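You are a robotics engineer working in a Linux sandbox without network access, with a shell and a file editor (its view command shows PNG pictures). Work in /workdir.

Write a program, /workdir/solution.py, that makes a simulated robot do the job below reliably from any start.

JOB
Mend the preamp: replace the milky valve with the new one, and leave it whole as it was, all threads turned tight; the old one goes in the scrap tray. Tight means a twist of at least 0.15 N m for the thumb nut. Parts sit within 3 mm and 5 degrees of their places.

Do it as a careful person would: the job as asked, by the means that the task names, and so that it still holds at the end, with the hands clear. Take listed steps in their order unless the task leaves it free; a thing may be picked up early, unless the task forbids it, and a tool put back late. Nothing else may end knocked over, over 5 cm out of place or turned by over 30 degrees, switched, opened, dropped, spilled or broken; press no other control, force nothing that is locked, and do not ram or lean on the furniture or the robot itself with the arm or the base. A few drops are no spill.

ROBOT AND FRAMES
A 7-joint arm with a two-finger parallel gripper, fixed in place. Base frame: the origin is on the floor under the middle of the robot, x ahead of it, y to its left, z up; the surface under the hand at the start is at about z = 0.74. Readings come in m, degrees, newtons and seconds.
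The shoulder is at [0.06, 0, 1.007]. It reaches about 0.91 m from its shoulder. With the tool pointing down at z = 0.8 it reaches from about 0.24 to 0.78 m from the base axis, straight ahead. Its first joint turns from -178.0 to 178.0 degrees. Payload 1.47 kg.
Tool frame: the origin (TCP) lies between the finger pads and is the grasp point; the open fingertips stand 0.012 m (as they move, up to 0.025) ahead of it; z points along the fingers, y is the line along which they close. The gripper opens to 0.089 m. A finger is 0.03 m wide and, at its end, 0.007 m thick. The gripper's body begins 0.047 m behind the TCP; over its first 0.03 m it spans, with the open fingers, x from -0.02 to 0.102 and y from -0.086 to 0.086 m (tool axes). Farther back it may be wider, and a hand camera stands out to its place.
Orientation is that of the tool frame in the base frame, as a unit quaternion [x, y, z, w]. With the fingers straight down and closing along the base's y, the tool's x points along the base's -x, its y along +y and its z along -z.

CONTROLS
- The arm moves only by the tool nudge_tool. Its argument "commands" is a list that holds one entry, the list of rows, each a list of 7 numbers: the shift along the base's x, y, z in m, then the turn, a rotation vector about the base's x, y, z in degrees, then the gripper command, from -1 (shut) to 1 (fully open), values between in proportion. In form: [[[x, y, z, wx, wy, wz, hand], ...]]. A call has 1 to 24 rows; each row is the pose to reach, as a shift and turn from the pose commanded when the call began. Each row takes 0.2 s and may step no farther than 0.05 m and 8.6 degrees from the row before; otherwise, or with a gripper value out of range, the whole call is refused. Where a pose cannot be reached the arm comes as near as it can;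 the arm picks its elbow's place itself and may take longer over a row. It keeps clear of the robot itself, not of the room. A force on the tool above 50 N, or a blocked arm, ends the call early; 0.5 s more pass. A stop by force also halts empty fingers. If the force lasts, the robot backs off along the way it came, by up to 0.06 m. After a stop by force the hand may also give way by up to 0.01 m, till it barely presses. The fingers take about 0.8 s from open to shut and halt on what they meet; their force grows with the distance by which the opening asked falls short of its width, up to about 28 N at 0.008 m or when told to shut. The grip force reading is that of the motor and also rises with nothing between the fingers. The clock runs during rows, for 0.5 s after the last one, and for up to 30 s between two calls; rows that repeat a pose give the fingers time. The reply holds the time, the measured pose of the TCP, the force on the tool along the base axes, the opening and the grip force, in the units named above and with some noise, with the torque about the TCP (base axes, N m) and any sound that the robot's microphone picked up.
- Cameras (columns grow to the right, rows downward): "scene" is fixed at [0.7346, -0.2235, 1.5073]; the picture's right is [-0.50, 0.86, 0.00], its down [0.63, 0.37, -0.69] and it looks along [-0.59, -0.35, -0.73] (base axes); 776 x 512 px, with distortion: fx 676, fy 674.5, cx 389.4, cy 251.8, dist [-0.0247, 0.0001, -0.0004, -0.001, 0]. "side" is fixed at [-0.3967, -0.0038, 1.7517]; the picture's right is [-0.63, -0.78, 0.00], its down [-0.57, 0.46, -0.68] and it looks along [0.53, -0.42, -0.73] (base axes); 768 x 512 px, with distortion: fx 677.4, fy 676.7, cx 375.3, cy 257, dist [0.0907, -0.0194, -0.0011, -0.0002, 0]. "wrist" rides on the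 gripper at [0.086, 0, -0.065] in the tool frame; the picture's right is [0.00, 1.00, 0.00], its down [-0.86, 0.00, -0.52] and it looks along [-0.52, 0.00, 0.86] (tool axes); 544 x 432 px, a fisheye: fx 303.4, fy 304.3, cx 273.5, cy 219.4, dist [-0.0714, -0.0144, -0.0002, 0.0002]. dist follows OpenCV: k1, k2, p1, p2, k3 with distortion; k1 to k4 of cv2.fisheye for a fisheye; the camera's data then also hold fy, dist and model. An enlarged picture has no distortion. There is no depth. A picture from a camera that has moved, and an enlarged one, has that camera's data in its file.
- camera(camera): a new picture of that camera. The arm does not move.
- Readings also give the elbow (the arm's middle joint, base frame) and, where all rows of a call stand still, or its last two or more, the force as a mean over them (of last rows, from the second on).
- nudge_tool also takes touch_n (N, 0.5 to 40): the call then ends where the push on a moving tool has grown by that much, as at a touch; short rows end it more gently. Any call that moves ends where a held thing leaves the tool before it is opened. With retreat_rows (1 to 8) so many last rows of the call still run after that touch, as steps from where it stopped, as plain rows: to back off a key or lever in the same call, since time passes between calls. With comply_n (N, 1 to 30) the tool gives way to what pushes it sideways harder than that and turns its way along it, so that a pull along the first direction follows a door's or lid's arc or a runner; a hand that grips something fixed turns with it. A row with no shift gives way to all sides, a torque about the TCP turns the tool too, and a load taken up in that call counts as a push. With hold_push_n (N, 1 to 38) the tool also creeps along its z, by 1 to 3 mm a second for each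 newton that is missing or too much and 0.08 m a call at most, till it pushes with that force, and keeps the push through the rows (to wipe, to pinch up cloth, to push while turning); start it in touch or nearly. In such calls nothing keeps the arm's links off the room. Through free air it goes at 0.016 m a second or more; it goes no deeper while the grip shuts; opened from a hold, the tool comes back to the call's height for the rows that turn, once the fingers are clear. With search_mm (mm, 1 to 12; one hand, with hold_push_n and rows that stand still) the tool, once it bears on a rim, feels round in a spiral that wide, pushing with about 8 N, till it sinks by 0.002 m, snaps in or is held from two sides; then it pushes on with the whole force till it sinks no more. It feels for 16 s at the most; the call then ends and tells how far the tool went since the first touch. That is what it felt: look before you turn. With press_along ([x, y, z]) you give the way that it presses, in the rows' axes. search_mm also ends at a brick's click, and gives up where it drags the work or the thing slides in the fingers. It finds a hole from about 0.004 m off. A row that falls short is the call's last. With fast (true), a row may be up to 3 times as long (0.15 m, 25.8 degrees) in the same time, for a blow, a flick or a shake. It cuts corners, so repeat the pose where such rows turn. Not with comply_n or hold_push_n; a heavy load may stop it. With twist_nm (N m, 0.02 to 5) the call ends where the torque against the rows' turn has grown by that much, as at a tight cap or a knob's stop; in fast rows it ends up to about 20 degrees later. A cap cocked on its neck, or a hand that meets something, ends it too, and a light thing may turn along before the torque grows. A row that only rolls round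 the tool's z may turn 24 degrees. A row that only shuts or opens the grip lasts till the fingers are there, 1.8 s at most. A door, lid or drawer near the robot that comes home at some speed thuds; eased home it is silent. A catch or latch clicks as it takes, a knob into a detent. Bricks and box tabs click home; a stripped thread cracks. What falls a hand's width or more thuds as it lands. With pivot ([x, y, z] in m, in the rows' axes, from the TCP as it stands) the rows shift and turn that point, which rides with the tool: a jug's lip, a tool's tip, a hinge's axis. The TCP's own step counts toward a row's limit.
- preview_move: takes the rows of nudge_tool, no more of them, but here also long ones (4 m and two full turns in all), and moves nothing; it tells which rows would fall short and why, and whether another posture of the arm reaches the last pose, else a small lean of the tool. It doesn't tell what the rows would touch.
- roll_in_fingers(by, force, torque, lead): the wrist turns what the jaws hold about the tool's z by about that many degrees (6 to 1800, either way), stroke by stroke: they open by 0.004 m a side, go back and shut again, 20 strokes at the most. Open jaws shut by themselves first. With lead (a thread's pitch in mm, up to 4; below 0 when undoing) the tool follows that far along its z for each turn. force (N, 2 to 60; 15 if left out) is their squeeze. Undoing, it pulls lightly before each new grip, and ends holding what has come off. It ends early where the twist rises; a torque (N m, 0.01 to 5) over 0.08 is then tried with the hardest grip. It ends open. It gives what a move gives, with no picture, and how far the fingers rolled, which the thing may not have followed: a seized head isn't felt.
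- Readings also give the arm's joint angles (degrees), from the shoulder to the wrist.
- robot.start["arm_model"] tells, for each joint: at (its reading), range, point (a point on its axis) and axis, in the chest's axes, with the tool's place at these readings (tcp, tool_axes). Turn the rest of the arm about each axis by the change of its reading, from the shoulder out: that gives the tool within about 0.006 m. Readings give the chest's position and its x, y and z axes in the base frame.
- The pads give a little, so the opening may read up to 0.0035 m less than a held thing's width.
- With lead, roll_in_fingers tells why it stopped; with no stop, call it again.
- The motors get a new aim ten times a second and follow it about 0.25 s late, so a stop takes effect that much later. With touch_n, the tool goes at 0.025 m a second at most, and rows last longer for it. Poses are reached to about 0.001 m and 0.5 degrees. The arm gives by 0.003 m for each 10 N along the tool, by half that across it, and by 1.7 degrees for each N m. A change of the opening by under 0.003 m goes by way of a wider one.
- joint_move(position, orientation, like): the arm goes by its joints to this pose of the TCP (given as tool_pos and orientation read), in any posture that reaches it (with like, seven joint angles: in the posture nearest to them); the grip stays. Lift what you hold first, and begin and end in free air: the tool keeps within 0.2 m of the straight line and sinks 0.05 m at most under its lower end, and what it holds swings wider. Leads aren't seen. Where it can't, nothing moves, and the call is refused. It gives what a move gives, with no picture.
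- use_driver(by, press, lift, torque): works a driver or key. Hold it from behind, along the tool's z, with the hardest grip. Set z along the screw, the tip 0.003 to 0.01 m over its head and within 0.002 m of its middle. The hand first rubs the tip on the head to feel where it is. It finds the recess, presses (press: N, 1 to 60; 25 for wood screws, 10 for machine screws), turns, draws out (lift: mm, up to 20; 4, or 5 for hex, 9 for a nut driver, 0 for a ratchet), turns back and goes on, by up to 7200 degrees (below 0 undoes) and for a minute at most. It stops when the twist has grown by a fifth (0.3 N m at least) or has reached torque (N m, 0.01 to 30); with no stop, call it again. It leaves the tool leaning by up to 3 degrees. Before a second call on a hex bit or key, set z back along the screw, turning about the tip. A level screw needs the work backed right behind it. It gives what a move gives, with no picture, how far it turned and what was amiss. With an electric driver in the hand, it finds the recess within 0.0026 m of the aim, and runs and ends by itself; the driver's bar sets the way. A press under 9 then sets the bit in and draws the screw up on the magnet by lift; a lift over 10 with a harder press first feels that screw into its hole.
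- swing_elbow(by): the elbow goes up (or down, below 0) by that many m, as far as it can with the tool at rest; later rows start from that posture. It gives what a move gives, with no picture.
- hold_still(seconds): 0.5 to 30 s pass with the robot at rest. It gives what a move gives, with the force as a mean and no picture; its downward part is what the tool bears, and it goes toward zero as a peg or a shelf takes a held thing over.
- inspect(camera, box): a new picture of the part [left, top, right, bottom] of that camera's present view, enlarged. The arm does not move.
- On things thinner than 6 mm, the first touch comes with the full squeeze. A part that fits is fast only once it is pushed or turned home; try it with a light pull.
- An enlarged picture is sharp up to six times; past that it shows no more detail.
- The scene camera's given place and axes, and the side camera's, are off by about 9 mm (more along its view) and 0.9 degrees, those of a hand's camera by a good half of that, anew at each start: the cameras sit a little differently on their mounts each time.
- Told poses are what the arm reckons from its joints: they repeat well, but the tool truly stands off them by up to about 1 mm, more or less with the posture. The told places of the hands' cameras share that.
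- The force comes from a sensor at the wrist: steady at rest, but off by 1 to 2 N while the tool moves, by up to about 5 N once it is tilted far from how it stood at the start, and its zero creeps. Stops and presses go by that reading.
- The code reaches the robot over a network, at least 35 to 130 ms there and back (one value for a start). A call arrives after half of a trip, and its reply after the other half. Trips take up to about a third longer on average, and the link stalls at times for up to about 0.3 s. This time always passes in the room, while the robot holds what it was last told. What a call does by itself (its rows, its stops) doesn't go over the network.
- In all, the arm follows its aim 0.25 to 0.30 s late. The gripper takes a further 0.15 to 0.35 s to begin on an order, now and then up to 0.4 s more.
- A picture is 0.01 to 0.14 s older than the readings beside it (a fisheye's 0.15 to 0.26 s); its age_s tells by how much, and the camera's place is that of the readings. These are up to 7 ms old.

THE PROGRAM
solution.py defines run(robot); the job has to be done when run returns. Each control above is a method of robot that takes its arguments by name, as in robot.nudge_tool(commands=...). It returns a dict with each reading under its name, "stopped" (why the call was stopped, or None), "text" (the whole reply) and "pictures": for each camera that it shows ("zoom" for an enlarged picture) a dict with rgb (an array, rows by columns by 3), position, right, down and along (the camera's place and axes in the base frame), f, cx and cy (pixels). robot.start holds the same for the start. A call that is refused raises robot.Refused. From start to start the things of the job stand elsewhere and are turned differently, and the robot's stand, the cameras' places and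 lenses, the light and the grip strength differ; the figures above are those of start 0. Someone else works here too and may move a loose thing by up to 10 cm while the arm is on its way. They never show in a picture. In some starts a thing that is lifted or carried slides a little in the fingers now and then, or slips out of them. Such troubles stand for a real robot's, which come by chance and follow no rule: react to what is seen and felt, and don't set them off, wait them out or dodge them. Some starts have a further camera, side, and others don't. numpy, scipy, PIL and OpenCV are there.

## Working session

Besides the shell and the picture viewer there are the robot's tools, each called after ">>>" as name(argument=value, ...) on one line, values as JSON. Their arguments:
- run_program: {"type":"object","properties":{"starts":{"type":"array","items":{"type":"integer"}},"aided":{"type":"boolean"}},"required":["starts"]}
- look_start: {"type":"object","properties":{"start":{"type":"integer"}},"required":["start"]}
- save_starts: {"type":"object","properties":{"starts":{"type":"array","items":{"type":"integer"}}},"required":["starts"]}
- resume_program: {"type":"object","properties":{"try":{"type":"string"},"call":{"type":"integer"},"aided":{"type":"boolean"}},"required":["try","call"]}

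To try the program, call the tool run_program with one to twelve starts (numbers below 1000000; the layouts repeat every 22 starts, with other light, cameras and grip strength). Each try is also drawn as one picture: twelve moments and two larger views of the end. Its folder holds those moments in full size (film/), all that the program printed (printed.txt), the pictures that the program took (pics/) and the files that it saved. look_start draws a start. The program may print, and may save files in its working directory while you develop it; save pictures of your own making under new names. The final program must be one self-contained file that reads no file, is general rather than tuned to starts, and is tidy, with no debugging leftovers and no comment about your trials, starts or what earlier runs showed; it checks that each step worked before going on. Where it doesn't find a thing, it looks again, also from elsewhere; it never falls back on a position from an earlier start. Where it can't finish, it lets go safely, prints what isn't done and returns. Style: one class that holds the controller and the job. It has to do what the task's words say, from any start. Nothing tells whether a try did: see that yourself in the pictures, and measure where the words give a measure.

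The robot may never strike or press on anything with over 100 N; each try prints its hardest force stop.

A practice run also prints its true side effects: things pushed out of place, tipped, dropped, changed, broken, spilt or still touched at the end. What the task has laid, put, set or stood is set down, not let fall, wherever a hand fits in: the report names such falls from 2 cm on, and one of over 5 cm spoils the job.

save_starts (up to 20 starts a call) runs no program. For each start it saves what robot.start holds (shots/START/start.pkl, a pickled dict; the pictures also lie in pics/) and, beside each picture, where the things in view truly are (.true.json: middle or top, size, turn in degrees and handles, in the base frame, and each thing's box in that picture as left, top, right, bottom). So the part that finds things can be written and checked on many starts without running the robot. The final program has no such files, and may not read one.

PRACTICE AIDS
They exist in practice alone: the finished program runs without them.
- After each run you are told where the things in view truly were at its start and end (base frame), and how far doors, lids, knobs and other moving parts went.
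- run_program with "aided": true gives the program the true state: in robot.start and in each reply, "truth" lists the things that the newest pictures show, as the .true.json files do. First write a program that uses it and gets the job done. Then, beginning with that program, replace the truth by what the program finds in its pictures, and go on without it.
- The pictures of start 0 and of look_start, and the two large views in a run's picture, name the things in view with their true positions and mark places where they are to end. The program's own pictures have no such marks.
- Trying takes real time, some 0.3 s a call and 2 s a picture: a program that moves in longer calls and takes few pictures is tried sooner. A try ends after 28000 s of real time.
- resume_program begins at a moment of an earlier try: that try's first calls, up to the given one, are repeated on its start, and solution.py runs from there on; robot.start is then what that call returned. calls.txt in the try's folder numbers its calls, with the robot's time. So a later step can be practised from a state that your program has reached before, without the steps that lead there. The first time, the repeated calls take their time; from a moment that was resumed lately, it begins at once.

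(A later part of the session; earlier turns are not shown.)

```bash
cd /workdir; sed -n 1,470p src/b_class.py
```

```text
class Mender:
    """Holds the robot, what is known of the bench, and the steps of the job."""

    def __init__(self, robot):
        self.robot = robot
        self.readings = robot.start
        self.opening = robot.start['opening']
        self.chance = np.random.default_rng(0)
        self.lens = robot.start['pictures']['wrist']
        self.lens_in_tool = compose(invert(self.pose), told_pose(self.lens))
        self.mount = np.zeros(3), np.eye(3)     # the hand camera's true pose in its told one
        self.bench_colour = None
        self.preamp = None
        self.chart = None                       # the map's frame, heights and bare bench
        self.clutter = None                     # the first map's frame and heights
        self.fields = {}
        self.seats = {'guard': (GUARD_TOP * UP, np.eye(3))}
        for side, nut, valve in zip((-1, 1), NUTS, ('good valve', 'old valve')):
            self.seats[nut] = np.array([side * STUD_X, 0, GUARD_TOP + NUT_HEIGHT]), np.eye(3)
            self.seats[valve] = np.array([side * SOCKET_X, 0, CHASSIS_TOP]), turn('z', -90)
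        self.felt = {}                          # how far each stud is felt to be from where it is seen
        self.fitted = set(self.seats)
        self.loose = {'tray': None, 'new valve': None}
        self.traces = {}                        # where each loose part was last known for sure to be
        self.done = set()                       # the parts that were checked in their last place
        self.mistakes = []                      # places where a part seemed to be but was not
        self.held = None
        self.in_hand = None
        self.sounds = []

    # Moving

    @property
    def pose(self):
        return np.array(self.readings['tool_pos']), Rotation.from_quat(self.readings['orientation']).as_matrix()

    @property
    def roll(self):
        return self.readings['joint angles'][6]

    @property
    def push(self):
        """The upward force on the tool."""
        return self.readings.get('mean force', self.readings['ft_force'])[2]

    @property
    def yaw(self):
        """The bearing of the preamp's x."""
        return bearing(self.preamp[1][:, 0])

    def nudge(self, rows, **feel):
        """Runs rows of (shift, turn), notices a part that is lost, and tells whether something stopped them."""
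        hand = np.clip(2 * self.opening / FULL_OPENING - 1, -1, 1)
        commands = [[[float(value) for value in (*shift, *spin, hand)] for shift, spin in rows]]
        self.readings = self.robot.nudge_tool(commands=commands, **feel)
        self.sounds += [self.readings['heard']] if 'heard' in self.readings else []
        if self.held and self.readings['opening'] < width_of(self.held, self.in_hand[1]) - 0.008:
            name = self.release()
            raise RuntimeError(f'the {name} slipped out of the fingers')
        return bool(self.readings['stopped'])

    def shift(self, rise, count=1, rest=0, **feel):
        """Goes straight up or down from the pose that was last commanded."""
        rows = [(rise * UP * min(1, step / count), 0 * UP) for step in range(1, count + rest + 1)]
        return self.nudge(rows, **feel)

    def follow(self, poses, **feel):
        poses = poses + poses[-1:]
        for first in range(0, len(poses), 20):
            position, rotation = self.pose
            rows = [(pose[0] - position, Rotation.from_matrix(pose[1] @ rotation.T).as_rotvec(degrees=True))
                    for pose in poses[first:first + 20]]
            if self.nudge(rows, **feel):
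                require(feel, 'the arm met something')
                return True
        require(feel or np.linalg.norm(self.pose[0] - poses[-1][0]) < 0.01, 'the arm fell short')
        return False

    def move(self, goal, pace=0.04, **feel):
        """Goes to a pose in a straight line, so far a row."""
        return self.follow(straight_way(self.pose, goal, pace), **feel)

    def arc_to(self, goal):
        """Poses on the floor along an arc about the shoulder, turning the way that the last joint allows."""
        ends = []
        for (position, rotation), roll in ((self.pose, self.roll), (goal, roll_for(goal))):
            azimuth = bearing(position - SHOULDER)
            local = turn('z', -azimuth) @ rotation @ FINGERS_DOWN
            level = leaning(local, 0)
            heading = 180 - roll + wrap(bearing(level[:, 0]) - 180 + roll)
            tilt = Rotation.from_matrix(local @ level.T).as_rotvec(degrees=True)
            ends.append(np.array([azimuth, np.hypot(*(position - SHOULDER)[:2]), heading, *tilt]))
        change, most = ends[1] - ends[0], np.abs(ends).max(0)
        length = np.hypot(np.radians(change[0]) * most[1], change[1])
        tilting = np.linalg.norm(change[3:]) + abs(np.radians(change[0])) * np.linalg.norm(most[3:])
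        count = int(max(length / 0.04, (abs(change[0] + change[2]) + tilting) / 7.5)) + 2
        return [(SHOULDER * [1, 1, 0] + radius * turn('z', azimuth)[:, 0],
                 turn('z', azimuth) @ Rotation.from_rotvec(tilt, degrees=True).as_matrix() @ tool_down(heading))
                for azimuth, radius, heading, *tilt in np.linspace(*ends, count)]

    def travel(self, goal):
        """Goes up as far as the way needs, across, and down to a pose. What it carries stays low where it can."""
        if abs(self.readings['joint angles'][2]) > 55 and not self.held:
            self.rise()
        way = self.arc_to(goal)
        points = hand_points(max(self.opening, self.readings['opening']))
        if self.held:
            points = np.vstack([points, moved(self.in_hand, part_points(self.held, 0.012))])
        floor = BENCH + (0.02 if np.linalg.norm(way[-1][0] - way[0][0]) < 0.04 else 0.035 if self.held else 0.1)
        levels = [self.clear_level(pose, points, floor) for pose in way]
        levels[0], levels[-1] = max(levels[0], self.pose[0][2]), max(levels[-1], goal[0][2])
        levels = ndimage.maximum_filter1d(levels, 3 if self.held else 2 * len(way))
        path = [within_reach(raised(pose, level)) for pose, level in zip(way, levels)]
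        if levels[0] > self.pose[0][2] + 0.002:
            self.move(path[0])
        self.follow([pose for start, end in zip(path, path[1:]) for pose in straight_way(start, end, 0.043)])
        if np.linalg.norm(self.pose[0] - goal[0]) > 0.002:
            self.move(goal)

    def twist(self, angle, shift=0 * UP, **feel):
        """Rolls the hand about the vertical, with a slight shift on the way."""
        count = int(abs(angle) / 23.5) + 1
        return self.nudge([(share * shift, share * angle * UP) for share in np.arange(1, count + 1) / count], **feel)

    def draw_up(self, steps, limit):
        """Pulls what is gripped up by some steps; where that takes more than a force, goes back and says so."""
        for count, step in enumerate(steps, 1):
            self.shift(step, 2, rest=2)
            if self.push < -limit:
                self.shift(-sum(steps[:count]), 2)
                return False
        return True

    def set_fingers(self, opening):
        self.opening = opening
        self.shift(0)

    def rise(self):
        """Goes up clear of everything and takes the arm's plain posture, elbow up."""
        position, rotation = self.pose
        self.attempt(self.move, (np.array([*position[:2], max(position[2], CRUISE)]), rotation))
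        require(self.pose[0][2] > STUD_TOP + 0.06, 'the arm does not get clear of the bench')
        position, rotation = self.handy(np.array([*self.pose[0][:2], CRUISE]), heading_of(rotation))
        like = [bearing(position - SHOULDER), 0, 0, 100, 0, 90, roll_for((position, rotation))]
        self.readings = self.robot.joint_move(position=position.tolist(), like=[float(angle) for angle in like],
                                              orientation=Rotation.from_matrix(rotation).as_quat().tolist())

    @staticmethod
    def handy(position, heading, pitch=0.0):
        """A pose near the one asked for that the arm reaches with ease."""
        outward = (position - SHOULDER) * [1, 1, 0]
        position = position + unit(outward) * max(0.0, 0.3 - np.linalg.norm(outward))
        roll = np.clip(wrap(180 + bearing(outward) - heading), -150, 150)
        return within_reach((position, tool_down(180 + bearing(outward) - roll, pitch)))

    # Seeing

    def look(self, point=None, size=0.0, at_hand=False):
        """A view from the hand; if asked, enlarged round a point. A held part screens it unless it is looked at."""
        palm = box_points((-0.02, -0.04, -0.048), (0.045, 0.04, -0.046), 0.02)
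        screens = [moved(self.pose, box) for box in (palm, *finger_sections(self.readings['opening']))]
        if self.held and not at_hand:
            screens.append(moved(compose(self.pose, self.in_hand), 1.05 * part_points(self.held, 0.012)))
        if point is None:
            picture = self.robot.camera(camera='wrist')['pictures']['wrist']
        else:
            lens = dict(self.lens)
            lens['position'], lens['axes'] = compose(compose(self.pose, self.lens_in_tool), self.mount)
            half = min(lens['f'] * size / np.linalg.norm(point - lens['position']), 200)
            middle = np.clip(project(lens, point), half, np.array(lens['rgb'].shape[1::-1]) - half)
            box = [int(value) for value in (*(middle - half), *(middle + half))]
            picture = self.robot.inspect(camera='wrist', box=box)['pictures']['zoom']
        return make_view(picture, self.mount, self.bench_colour, screens)

    def face(self, point, heading, height=0.135):
        """Brings the hand camera to look at a point along a heading, from as near as there is room."""
        for lift in np.arange(height, 0.4, 0.02):
            pose = self.handy(point + lift * UP + (0.047 - 0.6 * lift) * turn('z', heading)[:, 0], heading)
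            if self.room([pose], hand_points(self.opening))[0] >= 0.02:
                break
        self.travel(pose)

    def find_preamp(self):
        """Finds the preamp roughly: in the first pictures, or else by looking round."""
        views = [make_view(picture, self.mount, None) for picture in self.robot.start['pictures'].values()]
        score, pose = max((match_preamp([view], self.pose[0], 0.6) for view in views), key=lambda match: match[0])
        here = bearing(self.pose[0] - SHOULDER)
        for azimuth in sorted(range(-160, 161, 40), key=lambda angle: abs(angle - here)):
            if score > 0.13:
                break
            self.travel(self.handy(SHOULDER * [1, 1, 0] + turn('z', azimuth) @ [0.45, 0, CRUISE], azimuth + 30))
            score, pose = match_preamp([self.look()], self.pose[0], 0.6)
        require(score > 0.13, 'the preamp is not in sight')
        self.preamp = pose

    def preamp_outline(self, eye, details):
        """The preamp as it now is, in its own frame."""
        return np.vstack([chassis_outline(eye, 'guard' in self.fitted)] + [
            placed(part_outline(name, eye - self.seats[name][0], details), *self.seats[name])
            for name in ('guard', *NUTS) if name in self.fitted])

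    def fit_preamp(self, views, pose, reaches, calibrate=False):
        """The preamp's pose in some views, from a guess, and the fit's quality; may correct the camera's mount too."""
        for details, stage in ((False, reaches[:-3]), (True, reaches[-3:])):
            pose, quality, change = fit_outline(views, lambda eye: self.preamp_outline(eye, details), pose,
                                                (0.01, 0.01, 0, 0, 0, 3), stage, calibrate)
            if calibrate:
                self.correct_mount(change, views)
        return pose, quality

    def correct_mount(self, change, views):
        self.mount = compose(self.mount, (change[:3], Rotation.from_rotvec(change[3:]).as_matrix()))
        for view in views:
            view['position'], view['axes'] = compose(view['told'], self.mount)

    def confirm_preamp(self, view):
        """Checks in one view that the preamp has not moved; with the guard off, fewer edges tell."""
        pose, quality = max((self.fit_preamp([view], self.preamp, (reach, 0.7 * reach, 0.002, 0.002, 0.0015))
                             for reach in (0.003, 0.006)), key=lambda fit: fit[1])
        limit = 0.0035 if 'guard' in self.fitted else 0.005
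        require(quality > 0.3 and apart('guard', pose, self.preamp) < limit, 'the preamp is not where it was')

    def survey(self):
        """Looks the bench over, finds the preamp and the loose parts, and maps the rest."""
        views, first = [], self.chart is None
        for x, y, heading, pitch in SURVEY:
            heading += self.yaw
            eye = moved(self.preamp, [x, y, 1.1]) + self.chance.uniform(-0.02, 0.02, 3) * [1, 1, 0]
            self.travel(self.handy(eye + 0.086 * turn('z', heading)[:, 0], heading, pitch))
            views.append(self.look())
        self.bench_colour = np.median([view['bench'] for view in views], 0)
        pose, quality = self.fit_preamp(views, self.preamp, (0.004, 0.003, 0.002, 0.0015))
        if first or quality < 0.4 or apart('guard', pose, self.preamp) > 0.0023:
            self.study_preamp(views, first)
        self.make_chart(views)

    def study_preamp(self, views, first):
        """Finds the preamp's exact pose from afar and then from close by; at first, the camera's mount with it."""
        match = match_preamp(views, self.preamp[0], 0.3, 'guard' in self.fitted)[1]
        reaches = 0.016, 0.01, 0.006, 0.004, 0.003, 0.002, 0.0015
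        if first:
            self.preamp, change = fit_nuts(views, match)
            self.correct_mount(change, views)
            pose, quality = self.fit_preamp(views, self.preamp, reaches[2:], True)
        else:
            pose, quality = max((self.fit_preamp(views, guess, reaches[skip:])
                                 for guess in (self.preamp, match) for skip in (0, 2)), key=lambda fit: fit[1])
        require(quality > 0.35, 'the preamp cannot be made out')
        close = []
        for x, heading in ((STUD_X, 180), (STUD_X, 270), (-STUD_X, 270), (-STUD_X, 0)):
            self.travel(self.handy(moved(pose, [x, 0, STUD_TOP + 0.07]), bearing(pose[1][:, 0]) + heading))
            close.append(self.look())
        pose, quality = self.fit_preamp(views + 2 * close, pose, (0.003, 0.002, 0.0015, 0.001), first)
        require(quality > 0.4, 'the preamp cannot be made out')
        if first or apart('guard', pose, self.preamp) > 0.0015:
            self.preamp, self.felt = pose, dict.fromkeys(NUTS, 0 * UP)

    def make_chart(self, views):
        volume = scan(views, self.preamp)
        clutter = np.full(volume['solid'].shape[1:], BENCH)
        if self.clutter:
            grid = plane(self.preamp[0], self.yaw, MAP_LOW, MAP_HIGH, CELL, BENCH)
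            clutter = self.clutter[1][cells(self.clutter[0], grid)]
        for name in NUTS:
            if name in self.fitted - self.done and not self.is_seated(name, views):
                self.note_loose(name, self.seat(name))
        for name in list(self.loose):
            last = self.traces.get(name)
            by_seat = last and name in self.seats and np.linalg.norm((last[0] - self.seat(name)[0])[:2]) < 0.02
            if by_seat and self.is_seated(name, views):
                self.note_fitted(name)
            else:
                self.loose[name] = self.pick_out(volume, name, self.with_parts(self.preamp, clutter, name))
        known = ndimage.binary_fill_holes(self.with_parts(self.preamp, 0 * clutter) > 0)
        known = ndimage.binary_erosion(ndimage.binary_dilation(known, iterations=6), iterations=3)
        heights = relief(volume, known & (clutter < BENCH + 0.05))
        self.chart = self.preamp, heights, (heights == BENCH) & (volume['wood'][0] > 0.6) & ~known
        self.clutter = self.clutter or self.chart[:2]
        self.fields = {}

    def is_seated(self, name, views):
        """Whether a part shows in its seat."""
        return all(agreed(seen(views, material, moved(self.seat(name), points)[None]), 0.4).mean() > 0.5
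                   for material, points in template(name)[0][-2:])

    def surface_at(self, x, y):
        """The height of what a small part would rest on, at a place in the preamp's frame."""
        if 'guard' in self.fitted and abs(x) < GUARD_HALF[0] and abs(y) < GUARD_HALF[1]:
            return GUARD_TOP
        return CHASSIS_TOP if abs(x) < 0.095 and abs(y - 0.024) < 0.06 else BENCH

    def pick_out(self, volume, name, others):
        """The likeliest pose of a loose part in a scan, given the heights of other things; None if there is none."""
        last, found = self.traces.get(name), []
        supports = (BENCH, CHASSIS_TOP, GUARD_TOP)[:3 if name in NUTS else 1 + ('valve' in name and last is not None)]
        core = middle_of(name) + 0.5 * (part_points(name, 0.01) - middle_of(name))
        for support in supports:
            for score, local in candidates(volume, name, support, 16):
                if score > 0.25 and self.surface_at(*middle_of(name, local)[:2]) == support:
                    pose = compose(self.preamp, local)
                    points, middle = moved(pose, core), middle_of(name, pose)
                    taken = np.mean(others[cells(self.preamp, points)] > points[:, 2])
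                    doubt = sum(who == name and np.linalg.norm(middle - where) < 0.015 for who, where in self.mistakes)
                    away = middle - middle_of(name, last) if last else middle_of(name, local) / 2
                    found.append((score * (1 - taken) ** 2 * 0.6 ** doubt - np.linalg.norm(away[:2]), pose))
        if not found:
            return None
        pose = max(found, key=lambda entry: entry[0])[1]
        if name == 'guard' and last is not None and pose[1][:, 0] @ last[1][:, 0] < 0:
            return turned(pose, 180)
        return pose

    def locate(self, name, views, reach=0.012):
        """Finds the exact pose of a loose part near where it is thought to rest, though it may rest otherwise."""
        def fit(guess, tumbled=False):
            lying = 10 < lean(guess[1]) < 170
            spread = (0.004, 10, 10, 10) if tumbled else (0.0005, 0, 0, 10 * (lying or name in ('guard', 'tray')))
            return fit_part(views, name, guess, (middle_of(name, guess), np.eye(3)), (reach / 2, reach / 2, *spread),
                            (reach, reach / 2, 0.003, 0.002, 0.0012))

        def best(present, guesses, margin=0.1, tumbled=False):
            other = max((fit(guess, tumbled) for guess in guesses), key=lambda entry: entry[1])
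            return other if other[1] > present[1] + margin else present

        pose = self.loose[name]
        under = np.array([*middle_of(name, pose)[:2], moved(pose, part_points(name, 0.004))[:, 2].min()])
        result = fit(pose)
        if name in NUTS and result[1] < 0.8:
            result = best(result, [resting_pose(name, rotation, under) for rotation in resting_rotations(name, 30)])
        if 'valve' in name and len(views) > 1 and result[1] < 0.85:
            guesses = [result[0], search_valve(views, name, under, self.chance)]
            guesses += [end_for_end(guess) for guess in guesses if abs(lean(guess[1]) - 90) < 10]
            result = best(result, guesses[1:], margin=0)
            result = best(result, [result[0]], tumbled=True)
        if result[1] < (0.4 if 'valve' in name else 0.6):
            self.mistakes.append((name, middle_of(name, pose)))
            raise RuntimeError(f'the {name} is not where it was thought to be')
        self.note_loose(name, result[0])
        return result[0]

    def check_hand(self):
        """Measures how the held part sits in the fingers; returns the view."""
        name, pose = self.held, compose(self.pose, self.in_hand)
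        if name == 'guard':
            view, spread = self.look(at_hand=True), (0.005, 0.0003, 0.003, 0.3, 4, 0.5)
        elif name in NUTS:
            view, spread = self.look(pose[0], 0.025, True), (0.002, 0.0002, 0.0007, 0, 1, 0)
        else:
            view, spread = self.look(moved(pose, 0.025 * UP), 0.04, True), (0.002, 0.001, 0.002, 0.3, 3, 0)
        reaches = (0.012,) * (name == 'guard') + (0.006, 0.003, 0.0015, 0.0008)
        found, quality = fit_part([view], 'held valve' if 'valve' in name else name, pose, self.pose, spread, reaches)
        if quality > 0.35:
            self.in_hand = compose(invert(self.pose), found)
        return view

    # Planning

    def seat(self, name):
        return compose(self.preamp, self.seats[name])

    def note_fitted(self, name):
        del self.loose[name]
        self.fitted.add(name)

    def note_loose(self, name, pose):
        self.fitted.discard(name)
        self.loose[name] = self.traces[name] = pose

    def parts(self):
        """The poses of all parts that are known and not in the hand."""
        parts = {'preamp': self.preamp, **{name: self.seat(name) for name in sorted(self.fitted)}, **self.loose}
        return {name: pose for name, pose in parts.items() if pose is not None}

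    def with_parts(self, frame, heights, without=None):
        """A map of heights in a frame, with the known parts added to it."""
        heights = heights.copy()
        for name, pose in self.parts().items():
            if name != without:
                points = moved(pose, part_points(name, 0.0025))
                np.maximum.at(heights, cells(frame, points), points[:, 2])
        return heights

    def obstacles(self, without=None):
        """The distances to the nearest thing on the bench, and over the bench to the end of its bare part."""
        frame, heights, bare = self.chart
        key = tuple((name, *np.round(moved(pose, 0.03 * np.eye(3)).ravel() / CELL))
                    for name, pose in self.parts().items() if name != without)
        if key not in self.fields:
            heights = self.with_parts(frame, heights, without)
            free = (BENCH + CELL * np.arange(1, 90))[:, None, None] > heights + CELL / 2
            bare = np.pad(bare & (heights == BENCH), 1)
            self.fields = {key: (ndimage.distance_transform_edt(free) * CELL,
                                 ndimage.distance_transform_edt(bare)[1:-1, 1:-1] * CELL)}
        return self.fields[key]

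    def room(self, poses, points, without=None):
        """For each pose, how far the points that ride with it stay from the things on the bench."""
        if self.chart is None:
            return np.ones(len(poses))
        field = self.obstacles(without)[0]
        cloud = np.array([moved(pose, points) for pose in poses])
        levels = np.clip(np.round((cloud[..., 2] - BENCH) / CELL).astype(int) - 1, 0, len(field) - 1)
        return field[(levels, *cells(self.chart[0], cloud))].min(1)

    def clear_level(self, pose, points, floor):
        """How far a pose must be raised for the points that ride with it to be above a floor and have room."""
        level = floor - moved(pose, points)[:, 2].min()
        while level < CRUISE and self.room([within_reach(raised(pose, level))], points)[0] < 0.02:
            level += 0.01
        return level

    def room_for_hand(self, poses, name, without=None):
        """The room round the hand at each pose, with its fingers off a part; -1 where it cannot get down there."""
        points = hand_points(width_of(name) + 0.02)
        positions, rotations = map(np.array, zip(*poses))
        feasible = (reachable(positions, rotations) & reachable(positions + HOVER * UP, rotations)
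                    & (positions[:, 2] + (rotations[:, 2] @ points.T).min(1) > BENCH + 0.001))
        return np.where(feasible, self.room(poses, points, without or name), -1)

    def can_grip(self, name):
        return self.room_for_hand([grasp for _, grasp in grasps(name, self.loose[name])], name).max() >= 0.004

    def choose_grasp(self, name, pose, merit=None):
        """The grasp with the best hold, room and further merit, out of those that have room enough."""
        costs, options = zip(*grasps(name, pose))
        scores = [(merit(grasp, pose) if merit else 0) - cost - tilt_of(grasp) / 60 + min(space, 0.025) / 0.025
                  - abs(roll_for(grasp) - self.roll) / 1500 + self.chance.uniform(0, 0.02) if space >= 0.004 else -99
                  for cost, grasp, space in zip(costs, options, self.room_for_hand(options, name))]
        require(max(scores) > -99, f'there is no room to grip the {name}')
        return options[int(np.argmax(scores))]

    def free_place(self, rotation):
        """A pose for the held part, in any yaw, on bare bench: near by, but well away from other things."""
        name, frame, spare = self.held, self.chart[0], self.obstacles()[1]
        points = plane(frame[0], bearing(frame[1][:, 0]), (-0.3, -0.24), (0.3, 0.16), 0.02, BENCH).reshape(-1, 3)
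        points = points[spare[cells(frame, points)] > 0.025]
        require(len(points), 'there is no bare place on the bench')
        hand = moved(self.tool_for(resting_pose(name, rotation, 0 * UP)), hand_points(width_of(name) + 0.02))
        lift = max(0, 0.002 - hand[:, 2].min()) * UP
        poses = [resting_pose(name, turn('z', yaw) @ rotation, lift) for yaw in range(0, 360, 15)]
        options = [(pose[0] + point, pose[1]) for pose in poses for point in points]
        shape, wanted = part_points(name, 0.02), 0.1 if 'valve' in name else 0.05
        cloud = np.array([moved(pose, shape) for pose in options])
        space, middle = spare[cells(frame, cloud)].min(1), cloud.mean(1)
        tools = [self.tool_for(pose) for pose in options]
        stacked = tuple(map(np.array, zip(*tools)))
        rolls = roll_for(stacked)
        scores = (2 * np.minimum(space, wanted) / wanted - 99 * ((space < 0.012) | ~reachable(*stacked))
                  - np.linalg.norm((middle - self.pose[0])[:, :2], axis=1) + self.chance.uniform(0, 0.03, len(options))
                  - 3 * ramp(np.abs(np.linalg.norm((middle - SHOULDER)[:, :2], axis=1) - 0.46), 0.1, 0.25)
                  - np.abs(rolls - self.roll) / 1000 - ramp(np.abs(rolls), 130, 200))
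        if self.loose.get('new valve'):
            scores -= ramp(np.linalg.norm(cloud - self.loose['new valve'][0], axis=2).min(1), 0.16, 0.05)
        best = np.argsort(-scores)[:1200]
        room = self.room_for_hand([tools[index] for index in best], name)
        if name != 'old valve' and 45 < lean(rotation) < 135:
            again = [raised(lying_grasp(options[index], middle_of(name)[2], 0, 55), 0.003) for index in best]
            room = np.minimum(room, self.room_for_hand(again, name))
        scores = scores[best] + np.minimum(room, 0.04) / 0.04 - 99 * (room < 0.004)
        require(scores.max() > -50, f'there is no room to put the {name} down')
        return options[best[scores.argmax()]]

    def tool_for(self, pose):
        """The tool pose that puts the held part in a pose."""
        return compose(pose, invert(self.in_hand))

    def swing(self, poses):
        """The tool poses, all turned alike, in which the held valve pivots through some poses over the tray's floor."""
```

```bash
cd /workdir; sed -n 471,935p src/b_class.py
```

```text
        position, rotation = self.tool_for(poses[0])
        pivot = moved(invert(self.in_hand), PAD * UP)
        least = BENCH + TRAY_FLOOR + 0.003 - (hand_points(2 * VALVE_RADIUS) @ rotation[2]).min()
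        way = [position + moved(pose, pivot) - moved(poses[0], pivot) for pose in poses]
        return [(np.array([x, y, max(z, least)]), rotation) for x, y, z in way]

    def choose_way_into(self, tray):
        """The poses of the held valve from leaning on the tray's floor to lying along it, with room for the hand."""
        standing = leaning(FINGERS_DOWN @ self.in_hand[1], 0)
        options = [[on_tray_floor(tray, turn('z', yaw) @ turn('y', side * angle) @ standing)
                    for angle in np.linspace(first, LYING, 12)]
                   for yaw in (90, 270) for side in (-1, 1) for first in (15, 25, 35, 50, LYING)]
        scores = []
        for poses in options:
            tools = self.swing(poses)
            room = self.room_for_hand(tools[::11], self.held, 'tray').min()
            scores.append(min(room, 0.02) / 0.02 - 99 * (room < 0.004) - abs(roll_for(tools[0]) - self.roll) / 1500
                          - max(tilt_of(tools[0]), 30) / 20 + min(lean(poses[0][1]), 35) / 15)
        require(max(scores) > -50, 'there is no room for the hand at the tray')
        return options[int(np.argmax(scores))]

    # Handling

    def grip(self, name, pose):
        """Shuts the fingers on a part that is in a pose."""
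        self.set_fingers(0)
        position, rotation = compose(invert(self.pose), pose)
        require(abs(self.readings['opening'] - width_of(name, rotation)) < 0.005, f'the fingers missed the {name}')
        self.held, self.in_hand = name, (position - middle_of(name, (position, rotation)) * [0, 1, 0], rotation)
        self.fitted.discard(name)
        self.loose.pop(name, None)

    def release(self):
        """Notes that the held part is loose where it is; returns its name."""
        name, self.held = self.held, None
        self.note_loose(name, compose(self.pose, self.in_hand))
        return name

    def let_go(self, gap=0.016):
        """Opens the fingers little by little, so that they flick nothing, and draws them up and away."""
        name = self.release()
        for step in (-0.0037, -0.0002, 0.0038, gap) if 'valve' in name else (0.003, gap):
            if width_of(name) + step > self.opening + 0.003:
                self.set_fingers(width_of(name) + step)
        self.move(raised(self.pose, HOVER), 0.02)

    def reach_down(self, grasp):
        for _ in range(2):
            self.move(grasp, 0.02, touch_n=5)
            if self.pose[0][2] < grasp[0][2] + 0.002:
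                return
        raise RuntimeError('the fingers met something on their way down')

    def make_room(self, name):
        """Where a loose part cannot be gripped, puts its nearest neighbour aside that can."""
        if not self.can_grip(name):
            points = moved(self.loose[name], part_points(name, 0.02))
            gaps = {other: np.linalg.norm(moved(pose, part_points(other, 0.02))[:, None] - points, axis=2).min()
                    for other, pose in self.loose.items()
                    if pose and other not in (*self.done, 'tray') and self.can_grip(other)}
            if gaps and min(gaps.values()) < 0.08:
                self.put_aside(min(gaps, key=gaps.get))

    def pick_up(self, name, merit=None):
        """Takes a loose part, watching it while the hand closes in."""
        require(self.loose[name], f'the {name} was not found')
        for height in (HOVER, 0.04, 0.04, 0.04):
            self.make_room(name)
            self.opening, expected = width_of(name) + 0.02, self.loose[name]
            grasp = self.choose_grasp(name, expected, merit)
            self.travel(raised(grasp, height))
            found = self.locate(name, [self.look()])
            if height < HOVER and apart(name, found, expected) < 0.005:
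                self.reach_down(compose(found, compose(invert(expected), grasp)))
                self.grip(name, found)
                self.move(raised(self.pose, 0.02), 0.01)
                return
        raise RuntimeError(f'the {name} does not keep still')

    def lower(self, target, force):
        """Lowers the held part toward a pose till it bears; returns how far above the pose that is."""
        goal, gaps = self.tool_for(raised(target, -0.006)), [1.0]
        for _ in range(4):
            stopped = self.move(goal, 0.0015, touch_n=force)
            gaps.append(self.gap_to(target))
            if not stopped:
                self.shift(self.pose[0][2] - goal[0][2])
            if not stopped or gaps[-1] < 0.001 or gaps[-1] > gaps[-2] - 0.0005:
                break
        return gaps[-1]

    def gap_to(self, target):
        return compose(self.pose, self.in_hand)[0][2] - target[0][2]

    def bring_down(self, target):
        """Carries the held part to a resting pose and lets it bear there, gently."""
        self.travel(self.tool_for(raised(target, 0.035)))
        self.check_hand()
        self.move(self.tool_for(raised(target, 0.02)))
        self.move(self.tool_for(raised(target, 0.008)), 0.004, touch_n=3)
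        require(self.lower(target, 3) < 0.009, f'the {self.held} met something on its way down')

    def park(self):
        """Sets the held part down on a free place of the bench, as near to upright as the hand allows."""
        name, angle = self.held, least_lean(self.held, self.in_hand)
        target = self.free_place(leaning(FINGERS_DOWN @ self.in_hand[1], angle))
        self.bring_down(target)
        self.let_go()
        settled = min((0, 90 if name in NUTS else LYING, 180), key=lambda rest: abs(rest - angle))
        under = np.array([*middle_of(name, self.loose[name])[:2], BENCH])
        self.note_loose(name, resting_pose(name, leaning(target[1], settled), under))

    def lay_in_tray(self):
        """Rests the held valve aslant on the tray's floor, and lets it swing flat between loosened fingers."""
        name, tray = self.held, self.loose['tray']
        poses = self.choose_way_into(tray)
        self.travel(self.tool_for(raised(poses[0], 0.06)))
        change = compose(self.locate('tray', [self.look()]), invert(tray))
        poses = [compose(change, pose) for pose in poses]
        self.bring_down(poses[0])
        if lean(poses[0][1]) < 80:
            self.set_fingers(width_of(name) - 0.0037)
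            self.follow(self.swing(poses)[1:], touch_n=15)
        self.let_go(0.01)
        self.note_loose(name, poses[-1])

    def over_seat(self, name, grasp):
        """Goes down round a fitted part with open fingers, after a look that the preamp has not moved."""
        self.opening = width_of(name) + 0.016
        self.travel(raised(grasp, HOVER))
        self.confirm_preamp(self.look())
        self.move(raised(grasp, 0.04))
        self.reach_down(grasp)

    def nut_grasp(self, name, roll):
        position = self.seat(name)[0] + self.felt[name] + NUT_GRIP * UP
        return position, tool_down(180 + bearing(position - SHOULDER) - roll)

    def take_out(self, name, grasp, steps, limit):
        """Grips a fitted part and draws it up out of its seat."""
        self.over_seat(name, grasp)
        self.grip(name, self.seat(name))
        if not self.draw_up(steps, limit):
            self.let_go()
            self.note_fitted(name)
            raise RuntimeError(f'the {name} is caught')

    def wind_back(self, name, roll, height):
        """Opens the fingers round a nut, turns the wrist back and grips again; returns the idle twist reading.

        The sideways push in the new grip tells where the stud really is.
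        """
        self.set_fingers(width_of(name) + 0.01)
        idle = self.readings['moment'][2]
        self.twist(self.roll - roll, np.array([*self.nut_grasp(name, roll)[0][:2], height]) - self.pose[0])
        idle, free = (idle + self.readings['moment'][2]) / 2, self.readings['ft_force']
        self.set_fingers(0)
        require(abs(self.readings['opening'] - width_of(name)) < 0.004, f'the fingers missed the {name}')
        across = unit(self.pose[1][:, 1] * [1, 1, 0])
        self.felt[name] = self.felt[name] + GIVE * (np.subtract(self.readings['ft_force'], free) @ across) * across
        return idle

    def turn_nut(self, name, way, height, centring, **feel):
        """One stroke on a nut, off (1) or on (-1); if asked, after a crosswise grip that centres the hand."""
        for roll in [STROKE / 2 - 90] * centring + [STROKE / 2]:
            self.wind_back(name, way * roll, height)
        return self.twist(way * STROKE, way * LEAD * UP, **feel)

    def seat_held(self, target, force, miss):
        """Brings the held part down on its seat; where it stops by more than miss too high, feels for the way in."""
        gap = self.lower(target, force)
        if gap > miss:
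            self.nudge([(0 * UP, 0 * UP)] * 2, hold_push_n=force, search_mm=4)
            gap = self.gap_to(target)
        return gap

    # The job

    def take_off_nut(self, name):
        self.over_seat(name, self.nut_grasp(name, 80))
        for stroke in range(12):
            self.turn_nut(name, 1, self.seat(name)[0][2] + NUT_GRIP + min(stroke, 6) * LEAD, stroke < 2)
            if stroke >= 4 and self.draw_up((0.003, 0.003, 0.004), 3.5):
                self.grip(name, (self.pose[0] - NUT_GRIP * UP, np.eye(3)))
                self.park()
                return
        raise RuntimeError(f'the {name} does not come off')

    def in_the_way(self, name):
        """Whether a loose nut lies on the guard, or on the chassis while the guard is off."""
        height = middle_of(name, self.loose[name])[2] if self.loose.get(name) else BENCH
        return height > (GUARD_TOP if 'guard' in self.fitted else CHASSIS_TOP)

    def put_aside(self, name):
        self.pick_up(name, functools.partial(suits_righting, name))
        self.park()

    def take_off_guard(self):
        self.take_out('guard', self.choose_grasp('guard', self.seat('guard')), (0.004, 0.005, 0.006), 7)
        self.move(raised(self.pose, 0.05), 0.015)
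        self.park()

    def find_milky_valve(self):
        """Tells the valves apart by their domes, and keeps the milky one's seat for the new one."""
        names, views = ('good valve', 'old valve'), []
        for heading in (50, 130):
            self.face(moved(self.preamp, [0, 0, CHASSIS_TOP + 0.07]), self.yaw + heading)
            views.append(self.look())
        self.confirm_preamp(views[-1])
        dome = template('old valve')[0][-1][1]
        good, old = (np.nanmean(seen(views, 'light', moved(self.seat(name), dome))) for name in names)
        require(abs(good - old) > 0.5, 'neither valve looks milky')
        if good > old:
            self.seats.update(zip(names, (self.seats['old valve'], self.seats['good valve'])))
        self.seats['new valve'] = self.seats['old valve']

    def pull_valve(self, name, merit=None):
        self.take_out(name, self.choose_grasp(name, self.seat(name), merit), (0.004,) * 4, 16)

    def way_in(self, name):
        """The tool poses that bring a held valve between the studs from the preamp's front to over its socket."""
        position, rotation = self.tool_for(raised(self.seat(name), 0.07))
        return [(position - 0.095 * self.preamp[1][:, 1], rotation), (position, rotation)]

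    def in_tray(self):
        """Whether the old valve rests inside the tray's rim."""
        if not (self.loose.get('old valve') and self.loose['tray']):
            return False
        ends = moved(compose(invert(self.loose['tray']), self.loose['old valve']), [0.01 * UP, 0.07 * UP])
        return (np.abs(ends[:, :2]) < TRAY_HALF).all()

    def see_tray(self):
        require(self.loose['tray'], 'the tray was not found')
        self.face(self.loose['tray'][0], heading_of(self.pose[1]), 0.18)
        self.locate('tray', [self.look()])

    def scrap_old_valve(self):
        name = 'old valve'
        if not self.in_tray():
            self.see_tray()
            if name in self.fitted:
                self.pull_valve(name)
                for pose in self.way_in(name)[::-1]:
                    self.move(pose)
            else:
                self.examine(name)
                self.pick_up(name)
            self.lay_in_tray()
        self.see_tray()
        self.locate(name, [self.look()], 0.02)
        require(self.in_tray(), 'the old valve is not in the tray')
        self.done.add(name)

    def examine(self, name):
        """Goes round a loose valve till its pose is sure; tells whether its stripe was seen."""
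        require(self.loose[name], f'the {name} was not found')
        views, start = [], np.clip(self.roll, -135, 135)
        rolls = sorted((-135, -45, 45, 135), key=lambda roll: abs(roll - start))
        for roll in rolls:
            middle = moved(self.loose[name], 0.04 * UP)
            self.face(middle, 180 + bearing(middle - SHOULDER) - roll)
            views.append(self.look(middle, 0.07))
            if len(views) > 1:
                pose = self.locate(name, views)
                if name == 'old valve' or lean(pose[1]) > 45:
                    return False
                pose = with_stripe(views, pose)
                if pose:
                    self.loose[name] = pose
                    return True
        return False

    def suits_socket(self, grasp, pose):
        """The merit of a grasp of the new valve that clears its neighbours in the socket and shows its stripe."""
        tool = compose(self.seat('new valve'), compose(invert(pose), grasp))
        heading = wrap(heading_of(tool[1]) - self.yaw)
        return 1.5 * (tilt_of(tool) < 5 and reachable(*tool)) * np.sqrt(ramp(abs(abs(heading - 90) - 51), 11, 3))

    def fetch_new_valve(self):
        """Brings the new valve over its socket, standing it elsewhere first if the grip on it needs that."""
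        name = 'new valve'
        for _ in range(4):
            striped = self.examine(name)
            self.pick_up(name, self.suits_socket if striped else functools.partial(suits_righting, name))
            if striped and self.suits_socket(self.pose, compose(self.pose, self.in_hand)) > 0:
                view = self.check_hand()
                angle = stripe_angle(view, compose(self.pose, self.in_hand))
                if angle is not None and abs(angle) < 12:
                    self.in_hand = turned(self.in_hand, angle)
                    front, over = self.way_in(name)
                    self.travel(front)
                    self.move(over)
                    return
            self.park()
        raise RuntimeError('the new valve cannot be gripped for its socket')

    def insert_new_valve(self):
        name = 'new valve'
        target = self.seat(name)
        self.move(self.tool_for(raised(target, 0.06)), 0.02)
        self.confirm_preamp(self.look())
        socket = raised(target, SOCKET_TOP - CHASSIS_TOP)
        found, quality = fit_part([self.look(socket[0], 0.03)], 'socket', socket, socket,
                                  (0.001, 0.001, 0, 0, 0, 0), (0.003, 0.0015, 0.001, 0.0006))
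        if quality > 0.5:
            target = target[0] + found[0] - socket[0], target[1]
        self.check_hand()
        self.move(self.tool_for(raised(target, 0.04)))
        self.move(self.tool_for(raised(target, 0.018)), 0.01, touch_n=5)
        self.sounds = []
        gap = self.seat_held(target, 10, 0.007)
        if gap < 0.009 and 'snap' not in self.sounds:
            gap = self.lower(target, 15)
        require('snap' in self.sounds or gap < 0.003, 'the new valve does not go into its socket')
        self.let_go()
        self.note_fitted(name)

    def fit_new_valve(self):
        """Plugs the new valve in, and again if its stripe, seen from the front, is not over the socket's mark."""
        name = 'new valve'
        if name not in self.fitted:
            self.fetch_new_valve()
            self.insert_new_valve()
        for _ in range(3):
            seat = self.seat(name)
            base = moved(seat, 0.022 * UP)
            self.face(base, bearing(seat[1][:, 0]) + 180)
            error = stripe_error(self.look(base, 0.035), seat)
            if error is not None and abs(error) < 2.8:
                self.done.add(name)
                return
            self.pull_valve(name, self.suits_socket)
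            require(error is not None, 'the stripe of the new valve is not in sight')
            self.in_hand = turned(self.in_hand, error)
            self.insert_new_valve()
        raise RuntimeError('the stripe of the new valve is not over the mark')

    def refit_guard(self):
        name = 'guard'
        target = self.seat(name)
        if name not in self.fitted:
            self.face(moved(self.preamp, CHASSIS_TOP * UP), heading_of(self.pose[1]), 0.2)
            self.confirm_preamp(self.look())
            self.pick_up(name)
            self.travel(self.tool_for(raised(target, 0.08)))
            self.check_hand()
            self.move(self.tool_for(raised(target, 0.07)))
            self.move(self.tool_for(raised(target, 0.014)), 0.01, touch_n=5)
            require(self.seat_held(target, 5, 0.008) < 0.008, 'the guard does not go over the studs')
            self.let_go()
            self.note_fitted(name)
        else:
            self.travel(raised(self.choose_grasp(name, target), HOVER))
        found, quality = fit_part([self.look()], name, target, target, (0.002, 0.002, 0.004, 2, 2, 1),
                                  (0.006, 0.003, 0.002, 0.001))
        if quality < 0.4 or apart(name, found, target) > 0.004:
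            self.note_loose(name, found)
            raise RuntimeError('the guard is not home')
        self.done.add(name)

    def start_nut(self, name):
        """Takes a nut, rights it if it has fallen over, and puts it on the end of its stud."""
        self.face(self.seat(name)[0], heading_of(self.pose[1]), 0.1)
        self.confirm_preamp(self.look())
        for _ in range(5):
            self.pick_up(name, functools.partial(suits_righting, name))
            if lean(FINGERS_DOWN @ self.in_hand[1]) < 3:
                break
            self.park()
        require(self.held, f'the {name} cannot be gripped upright')
        position = self.seat(name)[0] + self.felt[name] + 0.006 * UP
        tool = self.nut_grasp(name, -100)[1]
        self.travel(self.tool_for((position + 0.025 * UP, tool @ self.in_hand[1])))
        self.check_hand()
        target = position, tool @ self.in_hand[1]
        self.move(self.tool_for(raised(target, 0.009)))
        require(self.seat_held(target, 5, 0.0007) < 0.0007, f'the {name} does not go on its stud')
        self.note_fitted(self.release())

    def refit_nut(self, name):
        if name in self.fitted:
            self.over_seat(name, raised(self.nut_grasp(name, -140), 0.003))
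        else:
            self.start_nut(name)
        height = self.pose[0][2]
        for stroke in range(14):
            stopped = self.turn_nut(name, -1, height, stroke in (1, 2), twist_nm=0.1)
            height = max(min(height, self.pose[0][2]), self.seat(name)[0][2] + NUT_GRIP)
            if stopped and self.tighten(name, height) >= TIGHT + 0.04:
                break
        else:
            raise RuntimeError(f'the {name} does not get tight')
        self.set_fingers(width_of(name) + 0.014)
        self.move(raised(self.pose, HOVER), 0.02)
        self.done.add(name)

    def tighten(self, name, height):
        """Turns a nut on in small steps, with a new grip where the fingers slip; returns the twist that it took."""
        most = 0.0
        for _ in range(3):
            idle, twists = self.wind_back(name, min(self.roll - 7, 80), height), [0.0]
            while len(twists) < 15 and max(twists) - 0.08 < twists[-1] < WELL_TIGHT:
                self.twist(-4)
                twists.append(self.readings['moment'][2] - idle)
            most = max(most, *twists)
            if not 0.08 < most < WELL_TIGHT:
                break
        return most

    def stand_clear(self):
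        """Sets down what is in the hand and goes up out of the way."""
        if self.held:
            if self.draw_up((0.004, 0.005, 0.006), 10):
                self.move(raised(self.pose, HOVER), 0.015)
                self.park()
            else:
                self.let_go()
        if self.opening == 0:
            self.set_fingers(self.readings['opening'] + 0.012)
        self.rise()

    def recover(self):
        """Gets back to an empty hand and a fresh map."""
        self.stand_clear()
        self.set_fingers(FULL_OPENING)
        if not self.chart:
            self.find_preamp()
        self.survey()

    def steps_left(self):
        """What remains of the job, in order: its words, its method and that method's arguments."""
        mended = 'new valve' in self.done
        steps = [(not self.chart, 'find the preamp', self.recover),
                 *[(self.in_the_way(nut), f'clear the loose {nut} away', self.put_aside, nut) for nut in NUTS],
                 *[(nut in self.fitted and not mended, f'take off the {nut}', self.take_off_nut, nut) for nut in NUTS],
                 ('guard' in self.fitted and not mended, 'take off the guard', self.take_off_guard),
                 ('new valve' not in self.seats, 'find the milky valve', self.find_milky_valve),
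                 ('old valve' not in self.done, 'put the milky valve in the scrap tray', self.scrap_old_valve),
                 (not mended, 'fit the new valve', self.fit_new_valve),
                 ('guard' not in self.done, 'refit the guard', self.refit_guard),
                 *[(nut not in self.done, f'refit and tighten the {nut}', self.refit_nut, nut) for nut in NUTS]]
        return [step[1:] for step in steps if step[0]]

    def attempt(self, step, *arguments):
        """Runs a step and tells whether it worked."""
        try:
            step(*arguments)
        except (RuntimeError, self.robot.Refused) as setback:
            print(f'Setback: {setback}.')
            return False
        return True

    def run(self):
        setbacks, worked = 0, True
        while self.steps_left() and setbacks < MOST_SETBACKS:
            worked = self.attempt(*self.steps_left()[0][1:]) if worked else self.attempt(self.recover)
            setbacks += not worked
        if not self.attempt(self.stand_clear):
            self.attempt(self.stand_clear)
        left = [step[0] for step in self.steps_left()]
        print(f'Not done: {"; ".join(left)}.' if left else 'The preamp is mended.')


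def run(robot):
    Mender(robot).run()
```

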